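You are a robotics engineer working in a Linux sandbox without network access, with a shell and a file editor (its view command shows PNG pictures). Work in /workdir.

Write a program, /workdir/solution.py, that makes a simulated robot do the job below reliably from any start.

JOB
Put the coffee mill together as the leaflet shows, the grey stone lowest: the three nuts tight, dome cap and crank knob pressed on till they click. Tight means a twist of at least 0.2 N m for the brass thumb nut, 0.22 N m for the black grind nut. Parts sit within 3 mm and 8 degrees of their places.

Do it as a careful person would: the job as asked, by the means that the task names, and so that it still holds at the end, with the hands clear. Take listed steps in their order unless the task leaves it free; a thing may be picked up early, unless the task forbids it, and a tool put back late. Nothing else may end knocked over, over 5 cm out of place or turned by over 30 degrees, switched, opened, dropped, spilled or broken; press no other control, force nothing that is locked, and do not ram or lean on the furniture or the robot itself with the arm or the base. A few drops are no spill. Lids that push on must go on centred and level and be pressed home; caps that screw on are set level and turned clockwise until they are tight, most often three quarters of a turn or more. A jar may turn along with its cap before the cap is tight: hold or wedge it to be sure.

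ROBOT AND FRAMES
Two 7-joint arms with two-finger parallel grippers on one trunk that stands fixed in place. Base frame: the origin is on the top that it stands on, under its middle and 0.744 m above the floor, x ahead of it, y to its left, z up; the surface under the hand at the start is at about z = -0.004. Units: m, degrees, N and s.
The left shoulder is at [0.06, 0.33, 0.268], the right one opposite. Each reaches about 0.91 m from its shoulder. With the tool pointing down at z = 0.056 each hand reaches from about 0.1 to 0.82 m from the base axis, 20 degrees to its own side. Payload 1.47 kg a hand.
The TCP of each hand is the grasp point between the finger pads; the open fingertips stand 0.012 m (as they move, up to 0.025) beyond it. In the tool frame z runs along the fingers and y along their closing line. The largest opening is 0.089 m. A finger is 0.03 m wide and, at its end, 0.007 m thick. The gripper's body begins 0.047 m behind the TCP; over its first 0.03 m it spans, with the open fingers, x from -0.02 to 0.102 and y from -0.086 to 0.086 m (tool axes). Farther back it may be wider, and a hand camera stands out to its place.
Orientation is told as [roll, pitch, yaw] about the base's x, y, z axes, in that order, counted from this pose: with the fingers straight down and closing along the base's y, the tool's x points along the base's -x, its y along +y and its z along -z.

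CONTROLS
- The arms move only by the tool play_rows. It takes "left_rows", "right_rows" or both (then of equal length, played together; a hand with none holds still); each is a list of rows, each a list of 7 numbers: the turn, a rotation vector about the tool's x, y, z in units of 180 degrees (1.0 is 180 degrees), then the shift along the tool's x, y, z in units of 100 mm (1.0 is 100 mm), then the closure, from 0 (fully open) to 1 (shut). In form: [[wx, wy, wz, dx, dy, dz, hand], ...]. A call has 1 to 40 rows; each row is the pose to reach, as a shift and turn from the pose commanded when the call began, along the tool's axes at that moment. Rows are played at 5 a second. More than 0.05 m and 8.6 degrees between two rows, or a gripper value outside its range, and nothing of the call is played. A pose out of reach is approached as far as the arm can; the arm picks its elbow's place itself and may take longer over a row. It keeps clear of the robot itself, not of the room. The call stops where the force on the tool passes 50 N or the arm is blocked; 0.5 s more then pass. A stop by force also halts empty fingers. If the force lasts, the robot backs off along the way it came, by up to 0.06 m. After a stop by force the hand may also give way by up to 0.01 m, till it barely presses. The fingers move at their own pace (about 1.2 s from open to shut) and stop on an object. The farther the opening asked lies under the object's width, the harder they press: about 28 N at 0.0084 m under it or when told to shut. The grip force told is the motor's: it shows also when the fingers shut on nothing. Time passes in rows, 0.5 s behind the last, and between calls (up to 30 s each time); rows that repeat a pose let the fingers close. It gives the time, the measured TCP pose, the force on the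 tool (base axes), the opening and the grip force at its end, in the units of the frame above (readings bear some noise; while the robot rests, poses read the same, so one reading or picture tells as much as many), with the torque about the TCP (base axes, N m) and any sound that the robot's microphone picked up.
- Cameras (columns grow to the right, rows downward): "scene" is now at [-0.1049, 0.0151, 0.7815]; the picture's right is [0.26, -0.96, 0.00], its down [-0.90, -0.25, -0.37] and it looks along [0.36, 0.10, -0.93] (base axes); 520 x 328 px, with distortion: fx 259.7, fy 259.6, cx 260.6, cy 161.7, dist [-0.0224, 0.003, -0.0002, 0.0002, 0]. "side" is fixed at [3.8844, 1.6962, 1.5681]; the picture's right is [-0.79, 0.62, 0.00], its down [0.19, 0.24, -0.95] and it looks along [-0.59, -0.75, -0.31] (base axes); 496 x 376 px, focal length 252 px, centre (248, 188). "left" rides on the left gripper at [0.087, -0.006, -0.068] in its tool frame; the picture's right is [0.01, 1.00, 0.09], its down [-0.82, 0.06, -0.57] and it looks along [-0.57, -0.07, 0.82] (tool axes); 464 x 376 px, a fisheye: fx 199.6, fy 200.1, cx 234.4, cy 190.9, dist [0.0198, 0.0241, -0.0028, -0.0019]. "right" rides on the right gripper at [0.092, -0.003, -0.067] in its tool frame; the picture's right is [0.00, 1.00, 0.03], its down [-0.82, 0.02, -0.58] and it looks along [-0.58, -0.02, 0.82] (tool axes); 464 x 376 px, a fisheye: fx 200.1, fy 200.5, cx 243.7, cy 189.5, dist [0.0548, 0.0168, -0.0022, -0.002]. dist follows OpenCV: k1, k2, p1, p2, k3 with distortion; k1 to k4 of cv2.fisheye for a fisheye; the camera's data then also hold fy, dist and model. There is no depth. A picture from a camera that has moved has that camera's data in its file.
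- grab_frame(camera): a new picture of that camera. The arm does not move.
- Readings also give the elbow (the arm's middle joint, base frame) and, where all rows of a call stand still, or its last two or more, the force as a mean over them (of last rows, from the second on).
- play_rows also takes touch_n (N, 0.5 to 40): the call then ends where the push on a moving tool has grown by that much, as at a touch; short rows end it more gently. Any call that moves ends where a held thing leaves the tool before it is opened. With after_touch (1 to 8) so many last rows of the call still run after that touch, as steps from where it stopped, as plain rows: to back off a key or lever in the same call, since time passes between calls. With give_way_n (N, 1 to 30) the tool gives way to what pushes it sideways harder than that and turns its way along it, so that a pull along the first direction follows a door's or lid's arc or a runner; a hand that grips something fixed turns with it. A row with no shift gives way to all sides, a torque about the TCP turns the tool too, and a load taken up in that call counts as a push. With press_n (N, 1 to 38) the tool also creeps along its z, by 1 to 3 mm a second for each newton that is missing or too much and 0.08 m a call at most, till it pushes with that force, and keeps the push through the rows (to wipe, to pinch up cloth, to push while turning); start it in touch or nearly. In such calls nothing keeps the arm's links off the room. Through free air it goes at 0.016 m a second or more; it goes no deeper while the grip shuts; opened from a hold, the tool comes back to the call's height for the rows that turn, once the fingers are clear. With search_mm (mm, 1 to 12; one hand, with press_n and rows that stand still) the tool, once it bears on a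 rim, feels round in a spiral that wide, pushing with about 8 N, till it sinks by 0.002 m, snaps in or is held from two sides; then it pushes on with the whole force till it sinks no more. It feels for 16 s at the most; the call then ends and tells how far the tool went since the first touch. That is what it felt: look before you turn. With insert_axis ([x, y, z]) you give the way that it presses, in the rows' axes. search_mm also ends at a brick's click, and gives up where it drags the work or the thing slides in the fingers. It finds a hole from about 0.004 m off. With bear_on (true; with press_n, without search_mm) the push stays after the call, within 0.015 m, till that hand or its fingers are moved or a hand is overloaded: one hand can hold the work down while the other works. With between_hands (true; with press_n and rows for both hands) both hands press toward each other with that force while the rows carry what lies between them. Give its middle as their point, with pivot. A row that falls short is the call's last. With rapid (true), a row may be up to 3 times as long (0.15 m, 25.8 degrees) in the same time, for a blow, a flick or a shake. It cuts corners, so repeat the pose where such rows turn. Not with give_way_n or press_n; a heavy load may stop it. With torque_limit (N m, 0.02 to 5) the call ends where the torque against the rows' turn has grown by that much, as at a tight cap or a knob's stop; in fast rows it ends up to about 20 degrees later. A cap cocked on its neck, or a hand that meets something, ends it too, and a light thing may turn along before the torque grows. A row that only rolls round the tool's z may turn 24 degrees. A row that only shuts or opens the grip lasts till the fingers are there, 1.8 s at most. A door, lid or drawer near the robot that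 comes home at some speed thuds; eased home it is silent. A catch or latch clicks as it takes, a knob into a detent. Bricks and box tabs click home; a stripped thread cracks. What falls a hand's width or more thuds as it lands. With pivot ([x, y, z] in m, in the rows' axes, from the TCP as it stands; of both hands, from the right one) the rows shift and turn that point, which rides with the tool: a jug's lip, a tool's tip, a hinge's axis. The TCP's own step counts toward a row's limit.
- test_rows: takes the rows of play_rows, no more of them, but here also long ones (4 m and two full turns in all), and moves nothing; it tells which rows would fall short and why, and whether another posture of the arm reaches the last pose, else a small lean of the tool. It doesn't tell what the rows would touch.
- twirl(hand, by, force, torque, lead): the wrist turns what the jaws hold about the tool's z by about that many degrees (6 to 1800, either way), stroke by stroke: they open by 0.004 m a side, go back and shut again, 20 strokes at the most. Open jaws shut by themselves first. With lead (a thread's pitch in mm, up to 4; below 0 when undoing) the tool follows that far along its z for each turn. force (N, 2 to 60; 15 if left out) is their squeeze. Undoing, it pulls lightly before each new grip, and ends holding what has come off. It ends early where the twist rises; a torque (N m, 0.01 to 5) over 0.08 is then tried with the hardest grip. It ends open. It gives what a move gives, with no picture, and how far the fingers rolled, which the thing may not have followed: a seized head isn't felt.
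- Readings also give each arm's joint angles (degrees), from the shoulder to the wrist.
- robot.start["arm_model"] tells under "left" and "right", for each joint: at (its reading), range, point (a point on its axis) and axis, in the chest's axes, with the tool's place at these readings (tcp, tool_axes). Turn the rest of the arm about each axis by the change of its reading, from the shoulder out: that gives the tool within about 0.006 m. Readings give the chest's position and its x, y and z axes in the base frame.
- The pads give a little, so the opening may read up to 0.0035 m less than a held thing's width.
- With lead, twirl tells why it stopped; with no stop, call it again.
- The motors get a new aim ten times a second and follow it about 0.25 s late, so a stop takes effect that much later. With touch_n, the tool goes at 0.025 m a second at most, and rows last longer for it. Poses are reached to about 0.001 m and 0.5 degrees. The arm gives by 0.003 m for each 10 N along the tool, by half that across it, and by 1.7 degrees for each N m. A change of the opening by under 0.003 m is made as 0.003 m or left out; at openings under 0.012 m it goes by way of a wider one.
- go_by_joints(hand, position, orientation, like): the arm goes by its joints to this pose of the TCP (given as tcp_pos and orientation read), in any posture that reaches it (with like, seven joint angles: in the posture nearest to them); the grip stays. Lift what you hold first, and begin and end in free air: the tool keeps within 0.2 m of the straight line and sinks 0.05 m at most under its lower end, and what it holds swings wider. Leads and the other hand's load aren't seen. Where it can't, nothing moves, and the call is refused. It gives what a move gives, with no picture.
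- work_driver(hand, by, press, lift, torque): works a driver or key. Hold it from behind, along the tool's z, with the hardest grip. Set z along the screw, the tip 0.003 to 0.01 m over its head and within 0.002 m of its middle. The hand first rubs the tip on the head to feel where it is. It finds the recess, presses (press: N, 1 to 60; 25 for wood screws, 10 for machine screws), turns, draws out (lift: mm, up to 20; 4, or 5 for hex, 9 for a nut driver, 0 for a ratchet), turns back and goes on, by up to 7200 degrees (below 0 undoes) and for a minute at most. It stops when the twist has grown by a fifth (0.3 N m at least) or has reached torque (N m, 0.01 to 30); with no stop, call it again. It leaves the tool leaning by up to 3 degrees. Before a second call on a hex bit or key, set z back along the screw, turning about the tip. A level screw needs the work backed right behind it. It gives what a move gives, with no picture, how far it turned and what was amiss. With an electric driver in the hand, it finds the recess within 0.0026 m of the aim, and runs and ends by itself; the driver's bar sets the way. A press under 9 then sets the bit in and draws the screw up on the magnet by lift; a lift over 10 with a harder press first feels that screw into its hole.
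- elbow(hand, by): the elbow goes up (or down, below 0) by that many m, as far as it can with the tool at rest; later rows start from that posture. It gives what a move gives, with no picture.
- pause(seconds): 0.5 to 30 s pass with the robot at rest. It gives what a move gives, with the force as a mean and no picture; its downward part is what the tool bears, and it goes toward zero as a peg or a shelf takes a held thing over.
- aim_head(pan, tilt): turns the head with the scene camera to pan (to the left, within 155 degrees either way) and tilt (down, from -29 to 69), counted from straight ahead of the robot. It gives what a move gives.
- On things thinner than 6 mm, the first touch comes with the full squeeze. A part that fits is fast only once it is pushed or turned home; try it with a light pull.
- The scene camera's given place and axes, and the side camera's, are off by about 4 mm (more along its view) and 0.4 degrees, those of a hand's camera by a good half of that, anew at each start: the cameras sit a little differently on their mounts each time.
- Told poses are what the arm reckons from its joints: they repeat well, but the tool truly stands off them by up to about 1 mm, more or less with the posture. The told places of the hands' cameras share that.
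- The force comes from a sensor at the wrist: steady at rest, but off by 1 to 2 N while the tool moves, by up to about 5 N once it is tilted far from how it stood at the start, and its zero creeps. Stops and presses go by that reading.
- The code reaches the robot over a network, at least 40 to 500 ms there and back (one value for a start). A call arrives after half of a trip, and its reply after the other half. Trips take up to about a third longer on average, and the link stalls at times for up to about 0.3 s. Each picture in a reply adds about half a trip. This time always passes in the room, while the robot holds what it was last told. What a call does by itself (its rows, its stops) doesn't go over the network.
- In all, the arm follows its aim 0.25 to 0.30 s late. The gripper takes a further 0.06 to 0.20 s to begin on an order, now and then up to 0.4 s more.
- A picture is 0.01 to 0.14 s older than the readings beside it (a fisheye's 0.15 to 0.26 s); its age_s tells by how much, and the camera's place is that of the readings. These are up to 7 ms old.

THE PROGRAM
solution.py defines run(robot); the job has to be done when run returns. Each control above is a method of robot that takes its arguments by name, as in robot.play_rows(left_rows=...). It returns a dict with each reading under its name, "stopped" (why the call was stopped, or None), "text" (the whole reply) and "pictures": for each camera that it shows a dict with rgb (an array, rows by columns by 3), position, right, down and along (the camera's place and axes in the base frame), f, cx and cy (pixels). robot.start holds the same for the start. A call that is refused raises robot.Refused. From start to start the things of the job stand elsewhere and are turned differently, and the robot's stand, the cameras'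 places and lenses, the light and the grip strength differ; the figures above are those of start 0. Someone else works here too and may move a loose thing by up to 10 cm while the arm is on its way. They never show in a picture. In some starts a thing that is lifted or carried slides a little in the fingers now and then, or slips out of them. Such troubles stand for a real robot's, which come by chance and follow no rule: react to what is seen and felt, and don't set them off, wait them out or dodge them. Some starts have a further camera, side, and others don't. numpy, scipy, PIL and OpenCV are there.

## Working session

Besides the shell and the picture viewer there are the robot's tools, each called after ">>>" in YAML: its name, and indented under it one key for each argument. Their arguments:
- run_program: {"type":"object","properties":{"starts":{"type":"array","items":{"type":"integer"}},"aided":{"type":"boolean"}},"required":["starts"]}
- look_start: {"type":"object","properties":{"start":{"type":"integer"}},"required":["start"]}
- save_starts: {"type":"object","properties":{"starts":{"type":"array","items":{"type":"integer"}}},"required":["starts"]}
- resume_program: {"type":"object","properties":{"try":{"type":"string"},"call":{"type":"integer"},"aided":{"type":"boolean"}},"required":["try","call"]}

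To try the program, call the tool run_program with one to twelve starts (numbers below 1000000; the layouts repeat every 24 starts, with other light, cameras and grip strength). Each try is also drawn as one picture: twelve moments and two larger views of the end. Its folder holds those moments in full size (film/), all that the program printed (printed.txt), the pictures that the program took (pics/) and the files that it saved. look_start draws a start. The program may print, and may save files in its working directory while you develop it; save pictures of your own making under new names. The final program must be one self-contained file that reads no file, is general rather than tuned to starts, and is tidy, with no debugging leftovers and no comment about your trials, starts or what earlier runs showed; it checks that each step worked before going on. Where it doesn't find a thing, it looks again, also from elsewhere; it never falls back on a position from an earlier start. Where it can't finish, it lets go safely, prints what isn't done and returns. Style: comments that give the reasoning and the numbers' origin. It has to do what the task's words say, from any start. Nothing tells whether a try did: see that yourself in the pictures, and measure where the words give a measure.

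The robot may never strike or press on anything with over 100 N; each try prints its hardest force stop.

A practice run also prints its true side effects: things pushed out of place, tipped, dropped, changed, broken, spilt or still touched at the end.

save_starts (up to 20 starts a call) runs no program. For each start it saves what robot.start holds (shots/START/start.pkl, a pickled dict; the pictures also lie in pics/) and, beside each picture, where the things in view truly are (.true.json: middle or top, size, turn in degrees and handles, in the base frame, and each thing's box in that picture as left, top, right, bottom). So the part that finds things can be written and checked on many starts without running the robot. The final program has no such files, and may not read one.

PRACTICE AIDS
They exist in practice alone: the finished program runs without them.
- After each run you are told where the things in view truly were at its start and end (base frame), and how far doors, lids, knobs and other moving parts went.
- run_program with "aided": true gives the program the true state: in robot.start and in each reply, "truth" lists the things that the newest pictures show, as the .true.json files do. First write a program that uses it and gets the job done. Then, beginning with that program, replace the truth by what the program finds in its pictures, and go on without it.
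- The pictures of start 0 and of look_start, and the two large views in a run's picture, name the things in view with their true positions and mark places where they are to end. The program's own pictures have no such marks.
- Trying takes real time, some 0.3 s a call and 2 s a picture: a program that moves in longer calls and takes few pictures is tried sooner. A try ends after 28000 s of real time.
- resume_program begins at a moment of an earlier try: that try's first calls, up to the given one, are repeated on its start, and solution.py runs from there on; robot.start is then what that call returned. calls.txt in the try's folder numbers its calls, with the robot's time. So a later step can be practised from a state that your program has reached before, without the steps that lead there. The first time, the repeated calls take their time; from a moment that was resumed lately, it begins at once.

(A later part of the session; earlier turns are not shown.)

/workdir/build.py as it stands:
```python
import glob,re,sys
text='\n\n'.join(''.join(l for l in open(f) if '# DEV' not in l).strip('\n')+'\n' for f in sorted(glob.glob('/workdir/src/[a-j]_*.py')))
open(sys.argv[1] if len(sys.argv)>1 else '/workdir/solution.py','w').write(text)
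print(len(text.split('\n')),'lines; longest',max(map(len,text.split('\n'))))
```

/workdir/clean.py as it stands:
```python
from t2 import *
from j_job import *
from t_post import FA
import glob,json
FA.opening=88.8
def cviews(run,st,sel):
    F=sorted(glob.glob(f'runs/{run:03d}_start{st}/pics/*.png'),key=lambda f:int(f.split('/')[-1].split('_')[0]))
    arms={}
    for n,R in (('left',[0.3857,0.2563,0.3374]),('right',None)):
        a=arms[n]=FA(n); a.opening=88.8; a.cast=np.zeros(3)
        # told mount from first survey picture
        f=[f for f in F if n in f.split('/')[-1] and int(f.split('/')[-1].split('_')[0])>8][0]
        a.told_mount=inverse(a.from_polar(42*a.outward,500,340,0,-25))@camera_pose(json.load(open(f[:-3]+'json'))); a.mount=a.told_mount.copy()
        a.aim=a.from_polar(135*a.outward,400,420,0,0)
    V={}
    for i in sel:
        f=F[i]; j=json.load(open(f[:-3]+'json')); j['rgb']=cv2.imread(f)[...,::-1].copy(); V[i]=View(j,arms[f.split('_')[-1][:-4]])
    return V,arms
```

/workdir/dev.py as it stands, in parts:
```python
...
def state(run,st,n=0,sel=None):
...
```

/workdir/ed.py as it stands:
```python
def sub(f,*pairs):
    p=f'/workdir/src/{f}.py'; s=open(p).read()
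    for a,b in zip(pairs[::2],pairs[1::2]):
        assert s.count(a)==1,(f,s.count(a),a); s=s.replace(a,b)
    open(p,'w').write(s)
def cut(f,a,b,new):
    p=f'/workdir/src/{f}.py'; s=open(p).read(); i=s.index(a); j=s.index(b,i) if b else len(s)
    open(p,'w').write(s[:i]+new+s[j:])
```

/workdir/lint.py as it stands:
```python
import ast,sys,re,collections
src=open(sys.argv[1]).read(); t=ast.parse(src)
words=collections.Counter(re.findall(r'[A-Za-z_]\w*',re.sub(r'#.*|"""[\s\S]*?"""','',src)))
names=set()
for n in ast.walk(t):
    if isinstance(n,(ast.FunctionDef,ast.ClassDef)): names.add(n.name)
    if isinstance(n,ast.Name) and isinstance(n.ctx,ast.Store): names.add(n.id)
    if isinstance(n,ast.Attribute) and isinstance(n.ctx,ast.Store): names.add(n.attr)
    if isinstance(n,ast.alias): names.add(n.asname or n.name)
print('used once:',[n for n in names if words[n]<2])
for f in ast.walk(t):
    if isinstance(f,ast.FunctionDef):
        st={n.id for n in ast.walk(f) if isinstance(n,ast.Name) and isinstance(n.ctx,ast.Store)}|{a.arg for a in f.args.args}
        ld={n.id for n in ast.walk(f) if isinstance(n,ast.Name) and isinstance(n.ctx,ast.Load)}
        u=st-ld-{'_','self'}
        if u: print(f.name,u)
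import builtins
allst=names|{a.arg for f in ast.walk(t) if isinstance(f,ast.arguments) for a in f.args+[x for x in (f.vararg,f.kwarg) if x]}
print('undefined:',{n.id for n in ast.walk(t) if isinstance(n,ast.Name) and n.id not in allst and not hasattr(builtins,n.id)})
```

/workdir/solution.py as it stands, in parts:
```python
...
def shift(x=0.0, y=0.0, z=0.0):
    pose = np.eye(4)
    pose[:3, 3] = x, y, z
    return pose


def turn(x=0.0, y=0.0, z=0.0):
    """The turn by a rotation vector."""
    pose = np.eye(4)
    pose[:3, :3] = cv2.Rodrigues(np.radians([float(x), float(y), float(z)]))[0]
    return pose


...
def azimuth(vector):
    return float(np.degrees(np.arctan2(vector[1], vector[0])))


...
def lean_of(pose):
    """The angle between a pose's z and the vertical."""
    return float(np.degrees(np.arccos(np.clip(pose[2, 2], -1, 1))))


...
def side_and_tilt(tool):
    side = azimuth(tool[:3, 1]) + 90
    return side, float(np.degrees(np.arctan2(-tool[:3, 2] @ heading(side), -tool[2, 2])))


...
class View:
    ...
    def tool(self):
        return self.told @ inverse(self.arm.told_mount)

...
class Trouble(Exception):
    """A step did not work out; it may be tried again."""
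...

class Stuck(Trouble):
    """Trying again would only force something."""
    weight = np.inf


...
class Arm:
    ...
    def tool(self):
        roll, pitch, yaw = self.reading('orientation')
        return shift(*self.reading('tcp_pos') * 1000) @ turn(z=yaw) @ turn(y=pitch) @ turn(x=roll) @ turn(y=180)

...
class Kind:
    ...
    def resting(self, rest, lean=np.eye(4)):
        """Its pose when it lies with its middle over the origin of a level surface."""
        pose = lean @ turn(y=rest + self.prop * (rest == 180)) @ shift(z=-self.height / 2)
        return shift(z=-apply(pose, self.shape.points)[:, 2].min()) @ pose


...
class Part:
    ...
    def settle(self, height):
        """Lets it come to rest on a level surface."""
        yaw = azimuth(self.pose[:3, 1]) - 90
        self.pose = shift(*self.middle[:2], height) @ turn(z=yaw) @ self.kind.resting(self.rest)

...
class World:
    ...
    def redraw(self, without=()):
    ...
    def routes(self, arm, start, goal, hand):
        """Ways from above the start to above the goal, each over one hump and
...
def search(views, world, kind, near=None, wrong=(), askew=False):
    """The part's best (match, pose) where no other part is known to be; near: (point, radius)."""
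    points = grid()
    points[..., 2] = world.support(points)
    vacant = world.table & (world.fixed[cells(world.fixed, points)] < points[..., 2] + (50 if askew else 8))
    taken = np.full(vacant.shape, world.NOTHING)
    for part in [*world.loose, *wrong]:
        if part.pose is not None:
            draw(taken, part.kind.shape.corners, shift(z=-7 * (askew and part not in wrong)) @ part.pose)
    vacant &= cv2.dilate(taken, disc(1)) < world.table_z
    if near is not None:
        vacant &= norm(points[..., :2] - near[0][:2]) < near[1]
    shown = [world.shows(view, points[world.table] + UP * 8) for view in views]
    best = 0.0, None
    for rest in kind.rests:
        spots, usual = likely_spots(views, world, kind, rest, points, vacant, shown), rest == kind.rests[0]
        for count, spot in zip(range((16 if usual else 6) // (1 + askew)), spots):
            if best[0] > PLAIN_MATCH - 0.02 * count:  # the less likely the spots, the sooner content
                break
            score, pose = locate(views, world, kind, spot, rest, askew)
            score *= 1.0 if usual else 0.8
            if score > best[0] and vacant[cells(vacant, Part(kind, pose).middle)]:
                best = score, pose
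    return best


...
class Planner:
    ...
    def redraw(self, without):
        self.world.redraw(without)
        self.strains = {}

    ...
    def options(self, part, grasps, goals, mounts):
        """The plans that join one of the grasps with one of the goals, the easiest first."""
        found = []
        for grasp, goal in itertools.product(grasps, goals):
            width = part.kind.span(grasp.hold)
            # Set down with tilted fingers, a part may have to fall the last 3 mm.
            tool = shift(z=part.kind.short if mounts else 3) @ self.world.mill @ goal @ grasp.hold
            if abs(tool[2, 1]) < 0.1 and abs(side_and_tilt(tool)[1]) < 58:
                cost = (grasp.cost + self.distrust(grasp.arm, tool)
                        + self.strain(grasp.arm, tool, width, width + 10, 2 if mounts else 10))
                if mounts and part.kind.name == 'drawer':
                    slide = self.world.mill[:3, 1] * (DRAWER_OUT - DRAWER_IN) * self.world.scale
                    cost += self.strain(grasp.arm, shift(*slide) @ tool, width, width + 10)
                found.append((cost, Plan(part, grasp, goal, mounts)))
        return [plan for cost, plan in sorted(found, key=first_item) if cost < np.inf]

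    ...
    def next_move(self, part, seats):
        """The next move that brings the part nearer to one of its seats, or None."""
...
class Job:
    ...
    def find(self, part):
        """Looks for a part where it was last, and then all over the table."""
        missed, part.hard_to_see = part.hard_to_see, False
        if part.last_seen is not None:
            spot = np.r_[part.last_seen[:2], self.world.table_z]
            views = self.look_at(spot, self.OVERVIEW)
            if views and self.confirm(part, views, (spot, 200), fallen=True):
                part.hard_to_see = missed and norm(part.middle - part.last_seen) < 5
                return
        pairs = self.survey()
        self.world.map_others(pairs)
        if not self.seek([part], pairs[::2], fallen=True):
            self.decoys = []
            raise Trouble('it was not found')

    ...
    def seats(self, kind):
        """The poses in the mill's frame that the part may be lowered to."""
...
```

View /workdir/v/a.png

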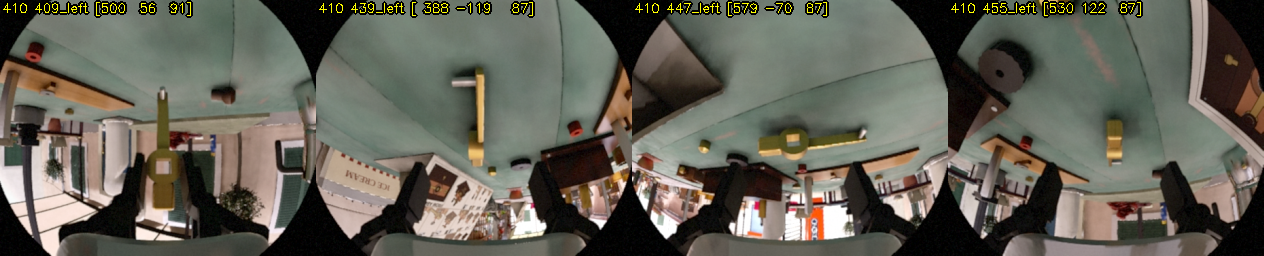

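```bash
cd /workdir && cat > e1.py <<'EOF'
from ed import *
sub('h_find', """    best = 0.0, None
    for rest in kind.rests:""", """    # A part that lies askew has five times the poses to try, and a long one has them at every turn.
    best, fewer = (0.0, None), 1 if not askew else 8 if kind.period > 90 else 2
    for rest in kind.rests:""", "// (1 + askew))", "// fewer)")
sub('d_arm', '''class Stuck(Trouble):''', '''class Lost(Trouble):
    """A part does not show anywhere on the table; few further searches are worth their time."""
    weight = 3.5


class Stuck(Trouble):''')
sub('j_job', "raise Trouble('it was not found')", "raise Lost('it was not found')")
sub('i_plan', """            if abs(tool[2, 1]) < 0.1 and abs(side_and_tilt(tool)[1]) < 58:""", """            if abs(tool[2, 1]) < 0.1 and -60 < side_and_tilt(tool)[1] < steepest:""",
'''the easiest first."""
        found = []
        for grasp, goal''', '''the easiest first."""
        found, steepest = [], 58 if part.kind.name == 'crank' else 50  # on its end, it keeps the camera off the table
        for grasp, goal''')
EOF
python e1.py; python build.py && python lint.py solution.py; sort -k2 -n /tmp/mem.log | tail -2; cat > t50.py <<'EOF'
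from clean import *
V,arms=cviews(51,452,list(range(158,219))); _,_,w=state(45,380,9,[]); J=Job.__new__(Job); J.world=w
for a in arms.values(): a.mill=w.mill
c=next(p for p in w.loose if p.kind.name=='crank'); c.pose=c.guess=None; w.redraw(); k=c.kind
t=time.time(); s,p=search([V[i] for i in (163,164,165)],w,k,(np.array([460,30,0]),200),(),True); print(round(s,2),Part(k,p).middle,round(time.time()-t),flush=True)
c.pose=shift(465,39,w.table_z)@turn(z=azimuth(p[:3,0])+180)@k.resting(180)
P=Planner(w,list(arms.values()),lambda a,g,h:next(w.routes(a,a.aim,g,h),None))
for _ in range(4):
    p=P.next_move(c,J.seats(k)); print(p.mounts,round(lean_of(p.goal)),flush=True)
    if p.mounts: break
    c.pose=w.mill@p.goal; c.settle(w.table_z)
EOF
timeout 150 python t50.py 2>&1 | tail -6
```

```text
2430 lines; longest 120
used once: []
undefined: {'refusal', 'trouble'}
20:44 2767 7.53
15:54 2836 0.34
0.58 [466.1   35.78  12.34] 41
False 175
False 75
True 0
```

```bash
cd /workdir && cp solution.py sol_054.py && cp -r src src_054
```

```text
(no output)
```

>>> run_program:
  starts: [456,457,458,459,460,461,462,463]

```text
start 456: the program ran to its end; ended at 2025 s after 1576 calls; force stops 0; side effects: none; picture: runs/054_start456/film.png
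truly, at the start (base frame, m): grounds drawer middle [0.03, 0.136, 0.014], turned -44.0 degrees; grey bed stone middle [-0.015, -0.097, 0.005], turned 36.0 degrees; white runner stone middle [0.15, 0.463, 0.005], turned -73.0 degrees; square drive sleeve middle [0.235, 0.304, 0.046], turned 166.0 degrees; stone casing middle [0.107, -0.01, 0.015], turned 44.0 degrees; copper hopper middle [0.268, -0.068, 0.015], turned -117.0 degrees; feed worm middle [0.376, -0.141, 0.022], turned -53.0 degrees; mill crank middle [0.123, -0.185, 0.007], turned -41.0 degrees; thrust washer middle [0.256, 0.373, 0.015], turned 87.0 degrees; red spacer middle [0.41, 0.212, 0.003], turned 33.0 degrees; brass thumb nut middle [0.485, 0.557, 0.004], turned 91.0 degrees; brass thumb nut middle [0.336, 0.452, 0.004], turned 96.0 degrees; black grind nut middle [0.22, -0.278, 0.003], turned -83.0 degrees; dome cap middle [0.09, 0.219, 0.005], turned 165.0 degrees; crank knob middle [0.323, 0.197, 0.01], turned -141.0 degrees
truly, at the end (base frame, m): grounds drawer middle [0.21, 0.149, 0.022], turned 86.0 degrees; white runner stone middle [0.187, 0.15, 0.085], turned 178.0 degrees; stone casing middle [0.188, 0.15, 0.079], turned 14.0 degrees; copper hopper middle [0.187, 0.15, 0.117], turned -95.0 degrees; feed worm middle [0.187, 0.15, 0.119], turned -3.0 degrees; mill crank middle [0.189, 0.175, 0.155], turned 86.0 degrees; thrust washer middle [0.187, 0.151, 0.16], turned 79.0 degrees; brass thumb nut middle [0.193, 0.222, 0.109], turned -155.0 degrees; brass thumb nut middle [0.182, 0.079, 0.109], turned -62.0 degrees; black grind nut middle [0.187, 0.151, 0.181], turned 71.0 degrees; dome cap middle [0.188, 0.151, 0.2], turned -59.0 degrees; crank knob middle [0.192, 0.23,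 0.169], turned 125.0 degrees; coffee pot middle [-0.169, 0.704, 0.092], turned 105.0 degrees; nail brush middle [-0.242, -0.77, 0.012], turned 111.0 degrees

start 457: the program ran to its end; ended at 1777 s after 1235 calls; force stops 0; side effects: none; picture: runs/054_start457/film.png
truly, at the start (base frame, m): grounds drawer middle [0.222, 0.549, 0.012], turned 35.0 degrees; grey bed stone middle [0.436, 0.273, 0.004], turned 40.0 degrees; white runner stone middle [0.348, 0.378, 0.004], turned 18.0 degrees; square drive sleeve middle [0.262, 0.034, 0.042], turned 46.0 degrees; stone casing middle [0.251, 0.365, 0.014], turned -24.0 degrees; copper hopper middle [0.42, 0.647, 0.014], turned 141.0 degrees; feed worm middle [0.422, 0.437, 0.02], turned 65.0 degrees; mill crank middle [0.436, 0.019, 0.006], turned 113.0 degrees; thrust washer middle [0.259, -0.025, 0.013], turned -73.0 degrees; red spacer middle [0.429, 0.105, 0.002], turned -103.0 degrees; brass thumb nut middle [0.59, -0.064, 0.003], turned -156.0 degrees; brass thumb nut middle [0.066, 0.193, 0.003], turned 170.0 degrees; black grind nut middle [0.492, 0.514, 0.002], turned -135.0 degrees; dome cap middle [0.34, -0.05, 0.004], turned -3.0 degrees; crank knob middle [0.545, 0.01, 0.009], turned -96.0 degrees; parts board middle [0.263, -0.074, 0.009], turned -83.0 degrees
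truly, at the end (base frame, m): grounds drawer middle [0.309, 0.227, 0.02], turned -91.0 degrees; grey bed stone middle [0.331, 0.227, 0.063], turned -89.0 degrees; white runner stone middle [0.331, 0.227, 0.079], turned 1.0 degrees; stone casing middle [0.331, 0.227, 0.073], turned -174.0 degrees; copper hopper middle [0.331, 0.226, 0.109], turned 89.0 degrees; feed worm middle [0.331, 0.226, 0.111], turned -90.0 degrees; mill crank middle [0.33, 0.204, 0.145], turned -91.0 degrees; brass thumb nut middle [0.33, 0.159, 0.102], turned 87.0 degrees; brass thumb nut middle [0.331, 0.295, 0.102], turned -25.0 degrees; black grind nut middle [0.331, 0.227, 0.169], turned -12.0 degrees; dome cap middle [0.331, 0.227, 0.186], turned -13.0 degrees; crank knob middle [0.329, 0.152, 0.158], turned 38.0 degrees

start 458: the program ran to its end; ended at 3493 s after 2148 calls; force stops 1, the hardest at 110 N; side effects: none; picture: runs/054_start458/film.png
truly, at the start (base frame, m): grounds drawer middle [0.432, 0.369, 0.014], turned 53.0 degrees; grey bed stone middle [0.284, 0.393, 0.005], turned 10.0 degrees; white runner stone middle [0.188, 0.327, 0.005], turned 119.0 degrees; square drive sleeve middle [0.285, 0.066, 0.047], turned 41.0 degrees; stone casing middle [0.195, 0.246, 0.016], turned -146.0 degrees; copper hopper middle [0.56, 0.514, 0.016], turned -101.0 degrees; feed worm middle [0.201, 0.552, 0.022], turned -180.0 degrees; mill crank middle [0.405, -0.069, 0.008], turned 170.0 degrees; thrust washer middle [0.262, 0.006, 0.015], turned -119.0 degrees; red spacer middle [0.348, 0.048, 0.003], turned -135.0 degrees; brass thumb nut middle [0.104, -0.098, 0.005], turned -24.0 degrees; brass thumb nut middle [0.196, 0.145, 0.005], turned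 85.0 degrees; black grind nut middle [0.441, 0.127, 0.004], turned 161.0 degrees; dome cap middle [0.503, 0.133, 0.005], turned 104.0 degrees; crank knob middle [0.481, -0.181, 0.01], turned -177.0 degrees; parts board middle [0.256, -0.045, 0.011], turned -97.0 degrees
truly, at the end (base frame, m): grounds drawer middle [0.326, 0.225, 0.023], turned -97.0 degrees; stone casing middle [0.349, 0.222, 0.081], turned -146.0 degrees; copper hopper middle [0.349, 0.221, 0.12], turned 84.0 degrees; feed worm middle [0.349, 0.221, 0.122], turned 83.0 degrees; mill crank middle [0.346, 0.196, 0.159], turned -97.0 degrees; brass thumb nut middle [0.357, 0.294, 0.112], turned 139.0 degrees; brass thumb nut middle [0.341, 0.148, 0.112], turned -84.0 degrees; black grind nut middle [0.349, 0.221, 0.186], turned -35.0 degrees; dome cap middle [0.349, 0.221, 0.203], turned -16.0 degrees; crank knob middle [0.34, 0.141, 0.173], turned 36.0 degrees

start 459: the program ran to its end; ended at 1907 s after 1342 calls; force stops 0; side effects: none; picture: runs/054_start459/film.png
truly, at the start (base frame, m): grounds drawer middle [0.358, -0.273, 0.017], turned -125.0 degrees; grey bed stone middle [0.487, 0.474, 0.008], turned 38.0 degrees; white runner stone middle [0.421, 0.379, 0.008], turned 179.0 degrees; square drive sleeve middle [0.182, 0.075, 0.048], turned -68.0 degrees; stone casing middle [0.34, 0.507, 0.018], turned -92.0 degrees; copper hopper middle [0.591, 0.407, 0.018], turned -110.0 degrees; feed worm middle [0.392, 0.28, 0.024], turned -131.0 degrees; mill crank middle [0.238, 0.313, 0.011], turned 34.0 degrees; thrust washer middle [0.188, 0.015, 0.018], turned -82.0 degrees; red spacer middle [0.459, 0.017, 0.006], turned -161.0 degrees; brass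 thumb nut middle [0.517, -0.054, 0.007], turned 123.0 degrees; brass thumb nut middle [0.137, -0.218, 0.007], turned -122.0 degrees; black grind nut middle [0.383, -0.034, 0.006], turned -19.0 degrees; dome cap middle [0.48, -0.148, 0.008], turned 2.0 degrees; crank knob middle [0.567, 0.233, 0.013], turned -96.0 degrees; parts board middle [0.202, -0.035, 0.013], turned -80.0 degrees
truly, at the end (base frame, m): grounds drawer middle [0.355, 0.158, 0.025], turned -96.0 degrees; stone casing middle [0.378, 0.156, 0.08], turned -92.0 degrees; copper hopper middle [0.377, 0.156, 0.117], turned 84.0 degrees; feed worm middle [0.377, 0.156, 0.118], turned 84.0 degrees; mill crank middle [0.375, 0.132, 0.154], turned -96.0 degrees; brass thumb nut middle [0.37, 0.087, 0.109], turned -35.0 degrees; brass thumb nut middle [0.385, 0.225, 0.109], turned -64.0 degrees; black grind nut middle [0.377, 0.156, 0.179], turned -149.0 degrees; dome cap middle [0.377, 0.156, 0.196], turned 31.0 degrees; crank knob middle [0.369, 0.08, 0.168], turned -126.0 degrees

start 460: the program ran to its end; ended at 2039 s after 1401 calls; force stops 0; side effects: none; picture: runs/054_start460/film.png
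truly, at the start (base frame, m): grounds drawer middle [0.246, 0.598, 0.008], turned 5.0 degrees; grey bed stone middle [0.392, 0.398, 0.0], turned -60.0 degrees; white runner stone middle [0.528, 0.359, 0.0], turned -157.0 degrees; square drive sleeve middle [0.277, 0.021, 0.038], turned 64.0 degrees; stone casing middle [0.13, 0.128, 0.01], turned 12.0 degrees; copper hopper middle [0.424, 0.546, 0.01], turned 49.0 degrees; feed worm middle [0.235, 0.358, 0.016], turned -148.0 degrees; mill crank middle [0.17, 0.248, 0.002], turned -173.0 degrees; thrust washer middle [0.283, -0.017, 0.009], turned 98.0 degrees; red spacer middle [0.407, -0.082, -0.002], turned 64.0 degrees; brass thumb nut middle [0.391, 0.041, -0.001], turned -97.0 degrees; brass thumb nut middle [0.226, 0.124, 0.003], turned 85.0 degrees; black grind nut middle [0.091, 0.028, -0.002], turned -35.0 degrees; dome cap middle [0.215, 0.072, 0.0], turned -14.0 degrees; crank knob middle [0.458, 0.137, 0.005], turned -99.0 degrees; leaflet middle [0.626, 0.082, 0.121], turned -106.0 degrees
truly, at the end (base frame, m): grounds drawer middle [0.33, 0.199, 0.016], turned -94.0 degrees; stone casing middle [0.352, 0.199, 0.069], turned 12.0 degrees; copper hopper middle [0.351, 0.199, 0.105], turned 86.0 degrees; feed worm middle [0.352, 0.198, 0.106], turned -5.0 degrees; mill crank middle [0.35, 0.175, 0.14], turned -95.0 degrees; thrust washer middle [0.352, 0.198, 0.145], turned 53.0 degrees; brass thumb nut middle [0.346, 0.131, 0.097], turned 152.0 degrees; brass thumb nut middle [0.357, 0.265, 0.097], turned 123.0 degrees; black grind nut middle [0.351, 0.198, 0.165], turned 97.0 degrees; dome cap middle [0.351, 0.198, 0.181], turned -75.0 degrees; crank knob middle [0.345, 0.124, 0.154], turned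 -81.0 degrees

start 461: the program ran to its end; ended at 2016 s after 1235 calls; force stops 0; side effects: none; picture: runs/054_start461/film.png
truly, at the start (base frame, m): grounds drawer middle [0.475, -0.081, 0.014], turned -157.0 degrees; grey bed stone middle [0.371, 0.098, 0.006], turned 161.0 degrees; white runner stone middle [0.038, 0.184, 0.006], turned 49.0 degrees; square drive sleeve middle [0.423, -0.281, 0.043], turned -8.0 degrees; stone casing middle [0.193, -0.2, 0.015], turned -147.0 degrees; copper hopper middle [0.191, 0.085, 0.015], turned -99.0 degrees; feed worm middle [0.003, 0.109, 0.021], turned -47.0 degrees; mill crank middle [0.58, -0.307, 0.008], turned 148.0 degrees; thrust washer middle [0.442, -0.309, 0.015], turned -40.0 degrees; red spacer middle [0.559, -0.167, 0.004], turned -103.0 degrees; brass thumb nut middle [0.527, -0.044, 0.005], turned -122.0 degrees; brass thumb nut middle [0.632, -0.396, 0.005], turned 157.0 degrees; black grind nut middle [0.294, -0.397, 0.004], turned 136.0 degrees; dome cap middle [0.437, 0.039, 0.006], turned 119.0 degrees; crank knob middle [0.638, -0.196, 0.01], turned 84.0 degrees; leaflet middle [0.535, 0.158, 0.121], turned -50.0 degrees
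truly, at the end (base frame, m): grounds drawer middle [0.324, -0.125, 0.022], turned -46.0 degrees; grey bed stone middle [0.339, -0.11, 0.064], turned -48.0 degrees; white runner stone middle [0.338, -0.11, 0.079], turned 135.0 degrees; stone casing middle [0.339, -0.111, 0.073], turned 63.0 degrees; copper hopper middle [0.339, -0.11, 0.108], turned -46.0 degrees; feed worm middle [0.339, -0.11, 0.11], turned -135.0 degrees; mill crank middle [0.354, -0.126, 0.143], turned -46.0 degrees; thrust washer middle [0.339, -0.111, 0.148], turned -85.0 degrees; brass thumb nut middle [0.293, -0.063, 0.101], turned 117.0 degrees; brass thumb nut middle [0.385, -0.158, 0.101], turned -64.0 degrees; black grind nut middle [0.339, -0.11, 0.167], turned -117.0 degrees; dome cap middle [0.339, -0.11, 0.183], turned 180.0 degrees; crank knob middle [0.389, -0.162, 0.156], turned -147.0 degrees; corner post middle [-0.345, 0.733, 0.061], turned 44.0 degrees; corner post middle [-0.382, 0.771, 0.061], turned 44.0 degrees

start 462: the program ran to its end; ended at 1708 s after 1069 calls; force stops 0; side effects: none; picture: runs/054_start462/film.png
truly, at the start (base frame, m): grounds drawer middle [0.451, 0.281, 0.007], turned -146.0 degrees; grey bed stone middle [0.358, 0.625, -0.001], turned 63.0 degrees; white runner stone middle [0.272, 0.534, -0.001], turned -140.0 degrees; square drive sleeve middle [0.206, 0.129, 0.036], turned 125.0 degrees; stone casing middle [0.431, 0.108, 0.009], turned 85.0 degrees; copper hopper middle [0.48, 0.438, 0.009], turned -109.0 degrees; feed worm middle [0.416, 0.506, 0.014], turned 17.0 degrees; mill crank middle [0.574, -0.126, 0.001], turned 37.0 degrees; thrust washer middle [0.201, 0.06, 0.008], turned 121.0 degrees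; red spacer middle [0.406, 0.051, -0.003], turned 133.0 degrees; brass thumb nut middle [0.307, -0.178, -0.001], turned 83.0 degrees; brass thumb nut middle [0.342, 0.008, -0.001], turned -58.0 degrees; black grind nut middle [0.358, -0.185, -0.002], turned -56.0 degrees; dome cap middle [0.363, 0.055, -0.001], turned -75.0 degrees; crank knob middle [0.344, -0.05, 0.004], turned 48.0 degrees; parts board middle [0.218, 0.016, 0.004], turned -75.0 degrees
truly, at the end (base frame, m): grounds drawer middle [0.326, 0.218, 0.015], turned -95.0 degrees; stone casing middle [0.346, 0.218, 0.066], turned 70.0 degrees; copper hopper middle [0.347, 0.216, 0.1], turned -95.0 degrees; feed worm middle [0.347, 0.216, 0.102], turned -95.0 degrees; mill crank middle [0.344, 0.194, 0.135], turned -96.0 degrees; thrust washer middle [0.346, 0.216, 0.139], turned 10.0 degrees; brass thumb nut middle [0.341, 0.152, 0.093], turned -172.0 degrees; brass thumb nut middle [0.352, 0.281, 0.093], turned 133.0 degrees; black grind nut middle [0.346, 0.216, 0.158], turned 50.0 degrees; dome cap middle [0.346, 0.216, 0.174], turned -179.0 degrees; crank knob middle [0.34, 0.145, 0.147], turned 134.0 degrees

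start 463: the program ran to its end; ended at 2108 s after 1455 calls; force stops 0; side effects: none; picture: runs/054_start463/film.png
truly, at the start (base frame, m): grounds drawer middle [0.422, 0.174, 0.006], turned -100.0 degrees; grey bed stone middle [0.369, 0.4, -0.002], turned -157.0 degrees; white runner stone middle [0.173, 0.628, -0.002], turned -10.0 degrees; square drive sleeve middle [0.169, -0.02, 0.034], turned 140.0 degrees; stone casing middle [0.08, 0.443, 0.008], turned -40.0 degrees; copper hopper middle [0.4, 0.521, 0.008], turned 173.0 degrees; feed worm middle [0.146, 0.544, 0.013], turned 129.0 degrees; mill crank middle [0.493, -0.174, 0.001], turned 9.0 degrees; thrust washer middle [0.166, -0.08, 0.007], turned -111.0 degrees; red spacer middle [0.141, 0.111, -0.003], turned 172.0 degrees; brass thumb nut middle [0.097, 0.107, -0.002], turned 119.0 degrees; brass thumb nut middle [0.132, 0.055, -0.002], turned 98.0 degrees; black grind nut middle [0.296, -0.014, -0.003], turned 67.0 degrees; dome cap middle [0.374, 0.093, -0.002], turned 100.0 degrees; crank knob middle [0.286, -0.166, 0.003], turned -111.0 degrees; leaflet middle [0.591, 0.088, 0.124], turned -90.0 degrees
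truly, at the end (base frame, m): grounds drawer middle [0.245, 0.15, 0.014], turned -94.0 degrees; white runner stone middle [0.264, 0.148, 0.069], turned -91.0 degrees; square drive sleeve middle [0.265, 0.148, 0.097], turned -91.0 degrees; stone casing middle [0.265, 0.149, 0.063], turned -158.0 degrees; copper hopper middle [0.266, 0.149, 0.097], turned -94.0 degrees; feed worm middle [0.265, 0.148, 0.098], turned 88.0 degrees; mill crank middle [0.263, 0.127, 0.13], turned -95.0 degrees; red spacer middle [0.264, 0.148, 0.142], turned -115.0 degrees; brass thumb nut middle [0.261, 0.086, 0.09], turned 36.0 degrees; brass thumb nut middle [0.269, 0.212, 0.09], turned 27.0 degrees; black grind nut middle [0.265, 0.149, 0.153], turned 57.0 degrees; dome cap middle [0.265, 0.149, 0.169], turned 174.0 degrees; crank knob middle [0.259, 0.079, 0.143], turned -106.0 degrees
```

```bash
cd /workdir; ls runs/054_start458 | head; ls runs/054_start458/film | head -20; wc -l runs/054_start458/calls.txt; head -5 runs/054_start458/calls.txt; ls runs/054_start458/pics | wc -l; cat runs/054_start458/printed.txt | head; cmp solution.py sol_054.py && echo same
```

```text
calls.txt
film
film.png
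pics
printed.txt
solution.py
00_0s.png
01_75s.png
02_160s.png
03_338s.png
04_643s.png
05_881s.png
06_1203s.png
07_1643s.png
08_2240s.png
09_2618s.png
10_3054s.png
11_3493s.png
2148 runs/054_start458/calls.txt
1 1.2 s pause
2 1.6 s grab_frame
3 3.1 s pause
4 3.4 s grab_frame
5 4.7 s play_rows
462
same
```

View /workdir/runs/054_start458/film.png

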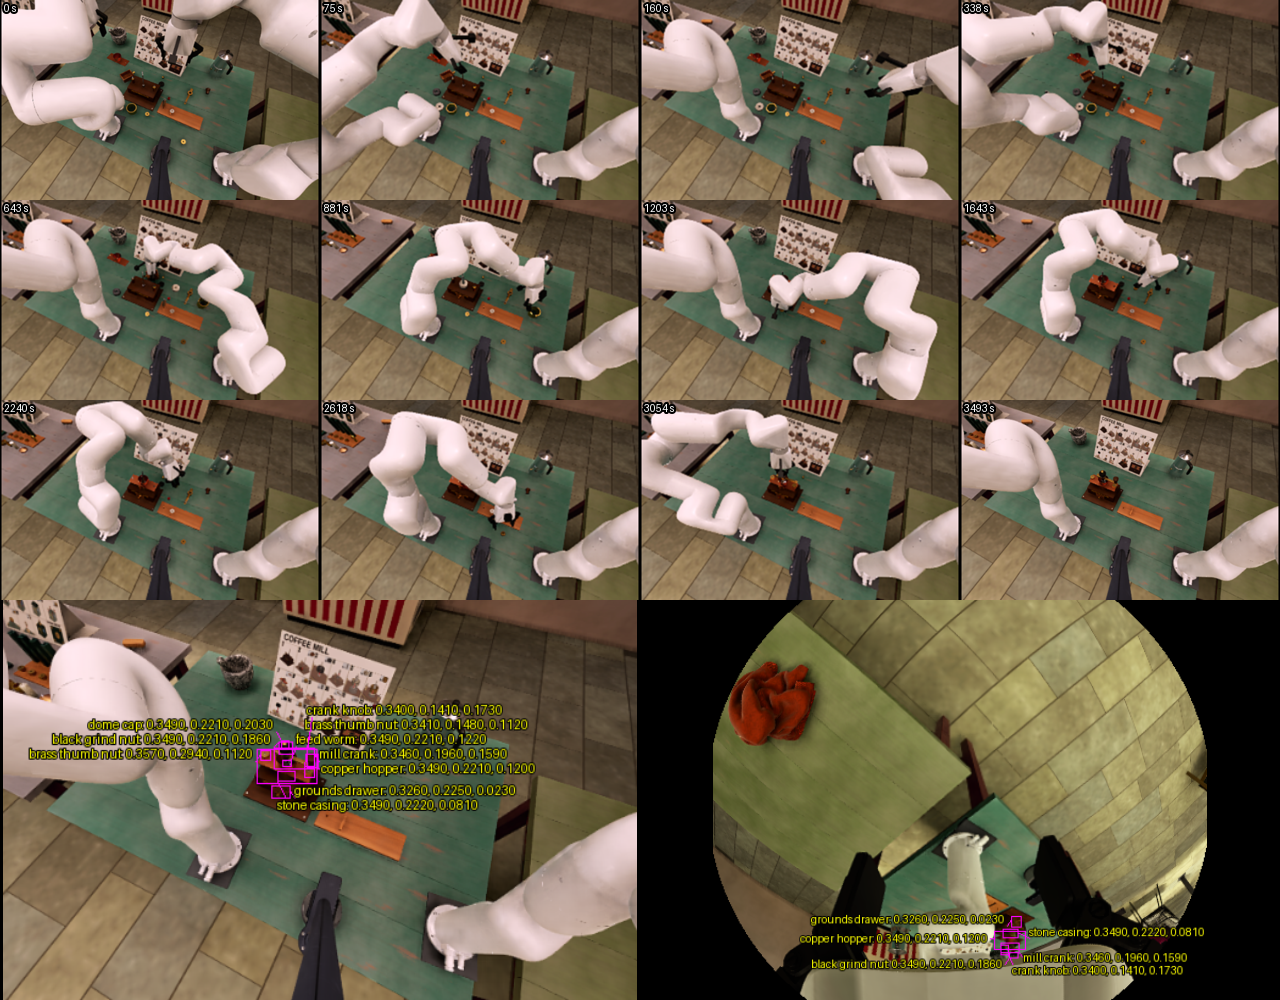

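```bash
cd /workdir; cat pl2.py; awk '{print $4}' runs/054_start458/calls.txt | sort | uniq -c; grep -v -E "play_rows$|pause$|grab_frame$|go_by_joints$|test_rows$" runs/054_start458/calls.txt | head -30; for s in 456 457 459 460 461 462 463; do tail -1 runs/054_start$s/calls.txt; done
```

```text
from dev import *
import glob,json
run,st,a,b=map(int,sys.argv[1:5])
F=sorted(glob.glob(f'runs/{run:03d}_start{st}/pics/*.png'),key=lambda f:int(f.split('/')[-1].split('_')[0]))
M={'left':([.01,1,.09],[-.82,.06,-.57],[-.57,-.07,.82],[.087,-.006,-.068]),'right':([0,1,.03],[-.82,.02,-.58],[-.58,-.02,.82],[.092,-.003,-.067])}
hi=0
for i,f in enumerate(F):
    n,name=f.split('/')[-1][:-4].split('_')
    if a<=i<=b and name in M:
        r,d,al,p=M[name]; T=camera_pose(json.load(open(f[:-3]+'json')))@inverse(camera_pose(dict(right=r,down=d,along=al,position=p))); q=T[:3,3].round().astype(int)
        if 330<q[2]<343: print('.',end=''); continue
        print(f' {i}#{n}{name[0]}({q[0]},{q[1]},{q[2]})',end='')
print()
    481 go_by_joints
    228 grab_frame
    228 pause
    788 play_rows
    423 test_rows
1574 2025.3 s go_by_joints
1235 1776.9 s go_by_joints
1342 1907.4 s go_by_joints
1393 2039.2 s go_by_joints
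1235 2016.1 s go_by_joints
1069 1707.4 s go_by_joints
1455 2108.4 s go_by_joints
```

```bash
cd /workdir; python pl2.py 54 458 0 470 | cut -c1-6000 | head -60
```

```text
 1#000l(328,436,408) 2#000r(314,62,377) 3#002l(328,436,408) 4#004r(314,62,377).................................... 41#170r(344,217,232) 42#176r(355,220,234) 43#181r(354,223,232) 44#188r(350,228,232) 45#210l(336,231,232) 46#216l(333,215,234) 47#222l(352,207,231) 48#229l(363,229,233) 49#235l(364,223,231) 50#241l(337,212,231) 51#261l(448,-181,66) 52#276l(496,-151,66) 53#286l(218,581,79) 54#295l(231,537,79) 55#304l(303,39,103) 56#312l(258,49,103) 57#336r(196,324,77) 58#340r(196,325,22) 59#354r(442,18,52) 60#370r(201,245,88) 61#375r(200,245,33) 62#384r(378,-167,63) 63#409l(436,386,78) 64#414l(436,385,22) 65#423l(470,206,52) 66#447r(485,223,80) 67#452r(485,223,24) 68#464r(232,241,59) 69#495l(299,404,73) 70#499l(300,403,18) 71#507l(367,226,240) 72#521l(297,56,140) 73#525l(297,56,85) 74#533l(351,205,297) 75#548l(434,8,73) 76#552l(435,8,18) 77#561l(368,221,240) 78#576l(392,-166,84) 79#583l(384,-174,220) 80#588l(362,-172,220) 81#593l(364,-150,220) 82#603l(362,-219,72) 83#618l(317,-209,72) 84#634r(343,-264,74) 85#642r(334,-247,85) 86#646r(334,-247,30) 87#656r(355,215,252) 88#678l(570,529,93) 89#682l(570,528,38) 90#692l(340,206,260) 91#713r(195,151,76) 92#717r(195,152,21) 93#730r(195,151,221) 94#735r(203,147,221) 95#740r(197,140,221) 96#751r(188,179,62) 97#764r(227,196,68) 98#772r(217,174,68) 99#793r(214,194,79) 100#798r(214,194,24) 101#809r(215,194,221) 102#814r(222,189,221) 103#819r(217,182,221) 104#830r(188,179,62) 105#846r(216,175,68) 106#856r(227,196,68) 107#879r(213,182,79) 108#884r(212,181,24) 109#892r(444,22,54) 110#911l(455,31,75) 111#915l(455,31,20) 112#929l(455,31,220) 113#934l(435,21,220) 114#939l(425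,41,220) 115#945l(391,17,61) 116#953l(436,6,61) 117#961l(434,63,61) 118#972l(434,28,78) 119#977l(433,29,23) 120#988l(434,27,220) 121#993l(415,18,219) 122#998l(405,38,219) 123#1004l(393,15,61) 124#1012l(439,5,61) 125#1020l(435,62,61) 126#1043r(422,38,79) 127#1047r(422,39,24) 128#1055r(443,23,54) 129#1075l(421,20,75) 130#1079l(421,19,20) 131#1090l(420,13,220) 132#1095l(438,0,219) 133#1100l(451,18,220) 134#1106l(467,45,61) 135#1114l(441,-5,61) 136#1122l(407,27,61) 137#1142r(436,23,79) 138#1146r(435,25,24) 139#1157r(436,25,221) 140#1162r(444,25,221) 141#1167r(444,33,221) 142#1173r(446,58,63) 143#1182r(450,2,62) 144#1193r(413,35,63) 145#1213r(442,35,79) 146#1217r(442,35,24) 147#1228r(443,35,221) 148#1233r(447,27,221) 149#1238r(439,23,221) 150#1244r(451,2,63) 151#1253r(461,51,63) 152#1261r(413,35,63) 153#1281l(438,45,77) 154#1285l(438,44,22) 155#1296l(436,40,220) 156#1301l(445,20,220) 157#1307l(465,29,220) 158#1313l(464,42,61) 159#1321l(438,-8,61) 160#1329l(404,24,61) 161#1343l(420,20,75) 162#1347l(419,19,20) 163#1355l(435,8,50) 164#1368l(428,40,78) 165#1372l(429,39,24) 166#1383l(423,8,52) 167#1402r(444,37,78) 168#1424l(451,11,78) 169#1428l(451,9,24) 170#1441l(427,39,54) 171#1458l(445,9,79) 172#1462l(448,9,24) 173#1473l(427,10,50) 174#1484l(424,20,75) 175#1488l(425,18,20) 176#1497l(326,149,157) 177#1585l(89,-100,75) 178#1589l(88,-101,20) 179#1601l(89,-101,220) 180#1606l(107,-113,219) 181#1611l(102,-83,220) 182#1620l(138,-98,61) 183#1628l(106,-132,61) 184#1638l(91,-84,66) 185#1647l(99,-86,75) 186#1651l(98,-86,20) 187#1664l(155,-73,220) 188#1669l(164,-93,220) 189#1674l(183,-84,220) 190#1681l(181,-86,61) 191#1689l(150,-120,61) 192#1697l(116,-89,61) 193#1706l(139,-76,75) 194#1710l(139,-76,21) 195#1719l(373,292,157) 196#1807l(212,539,114) 197#1811l(212,540,60) 198#1820l(337,212,281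) 199#1834l(430,-88,72) 200#1838l(430,-90,16) 201#1847l(364,223,237) 202#1861l(264,-9,84) 203#1865l(264,-10,29) 204#1873l(337,211,234) 205#1885l(342,35,73) 206#1889l(342,33,17) 207#1897l(333,219,239) 208#1911l(439,112,71) 209#1915l(440,111,16) 210#1923l(352,206,238) 211#2010l(516,140,73) 212#2014l(517,140,19) 213#2023l(348,206,240) 214#2046l(341,157,252) 215#2051l(361,166,251) 216#2072l(478,-166,79) 217#2076l(478,-166,24) 218#2084l(421,-62,54) 219#2104r(420,-49,79) 220#2108r(416,-53,24) 221#2119r(439,-36,59) 222#2131r(436,-46,92) 223#2135r(437,-44,37) 224#2143r(335,141,225) 225#2165r(343,172,252) 226#2170r(339,179,252) 227#2193r(339,179,252) 228#2198r(343,172,252) 229#2218r(347,171,253) 230#2223r(344,179,252)
```

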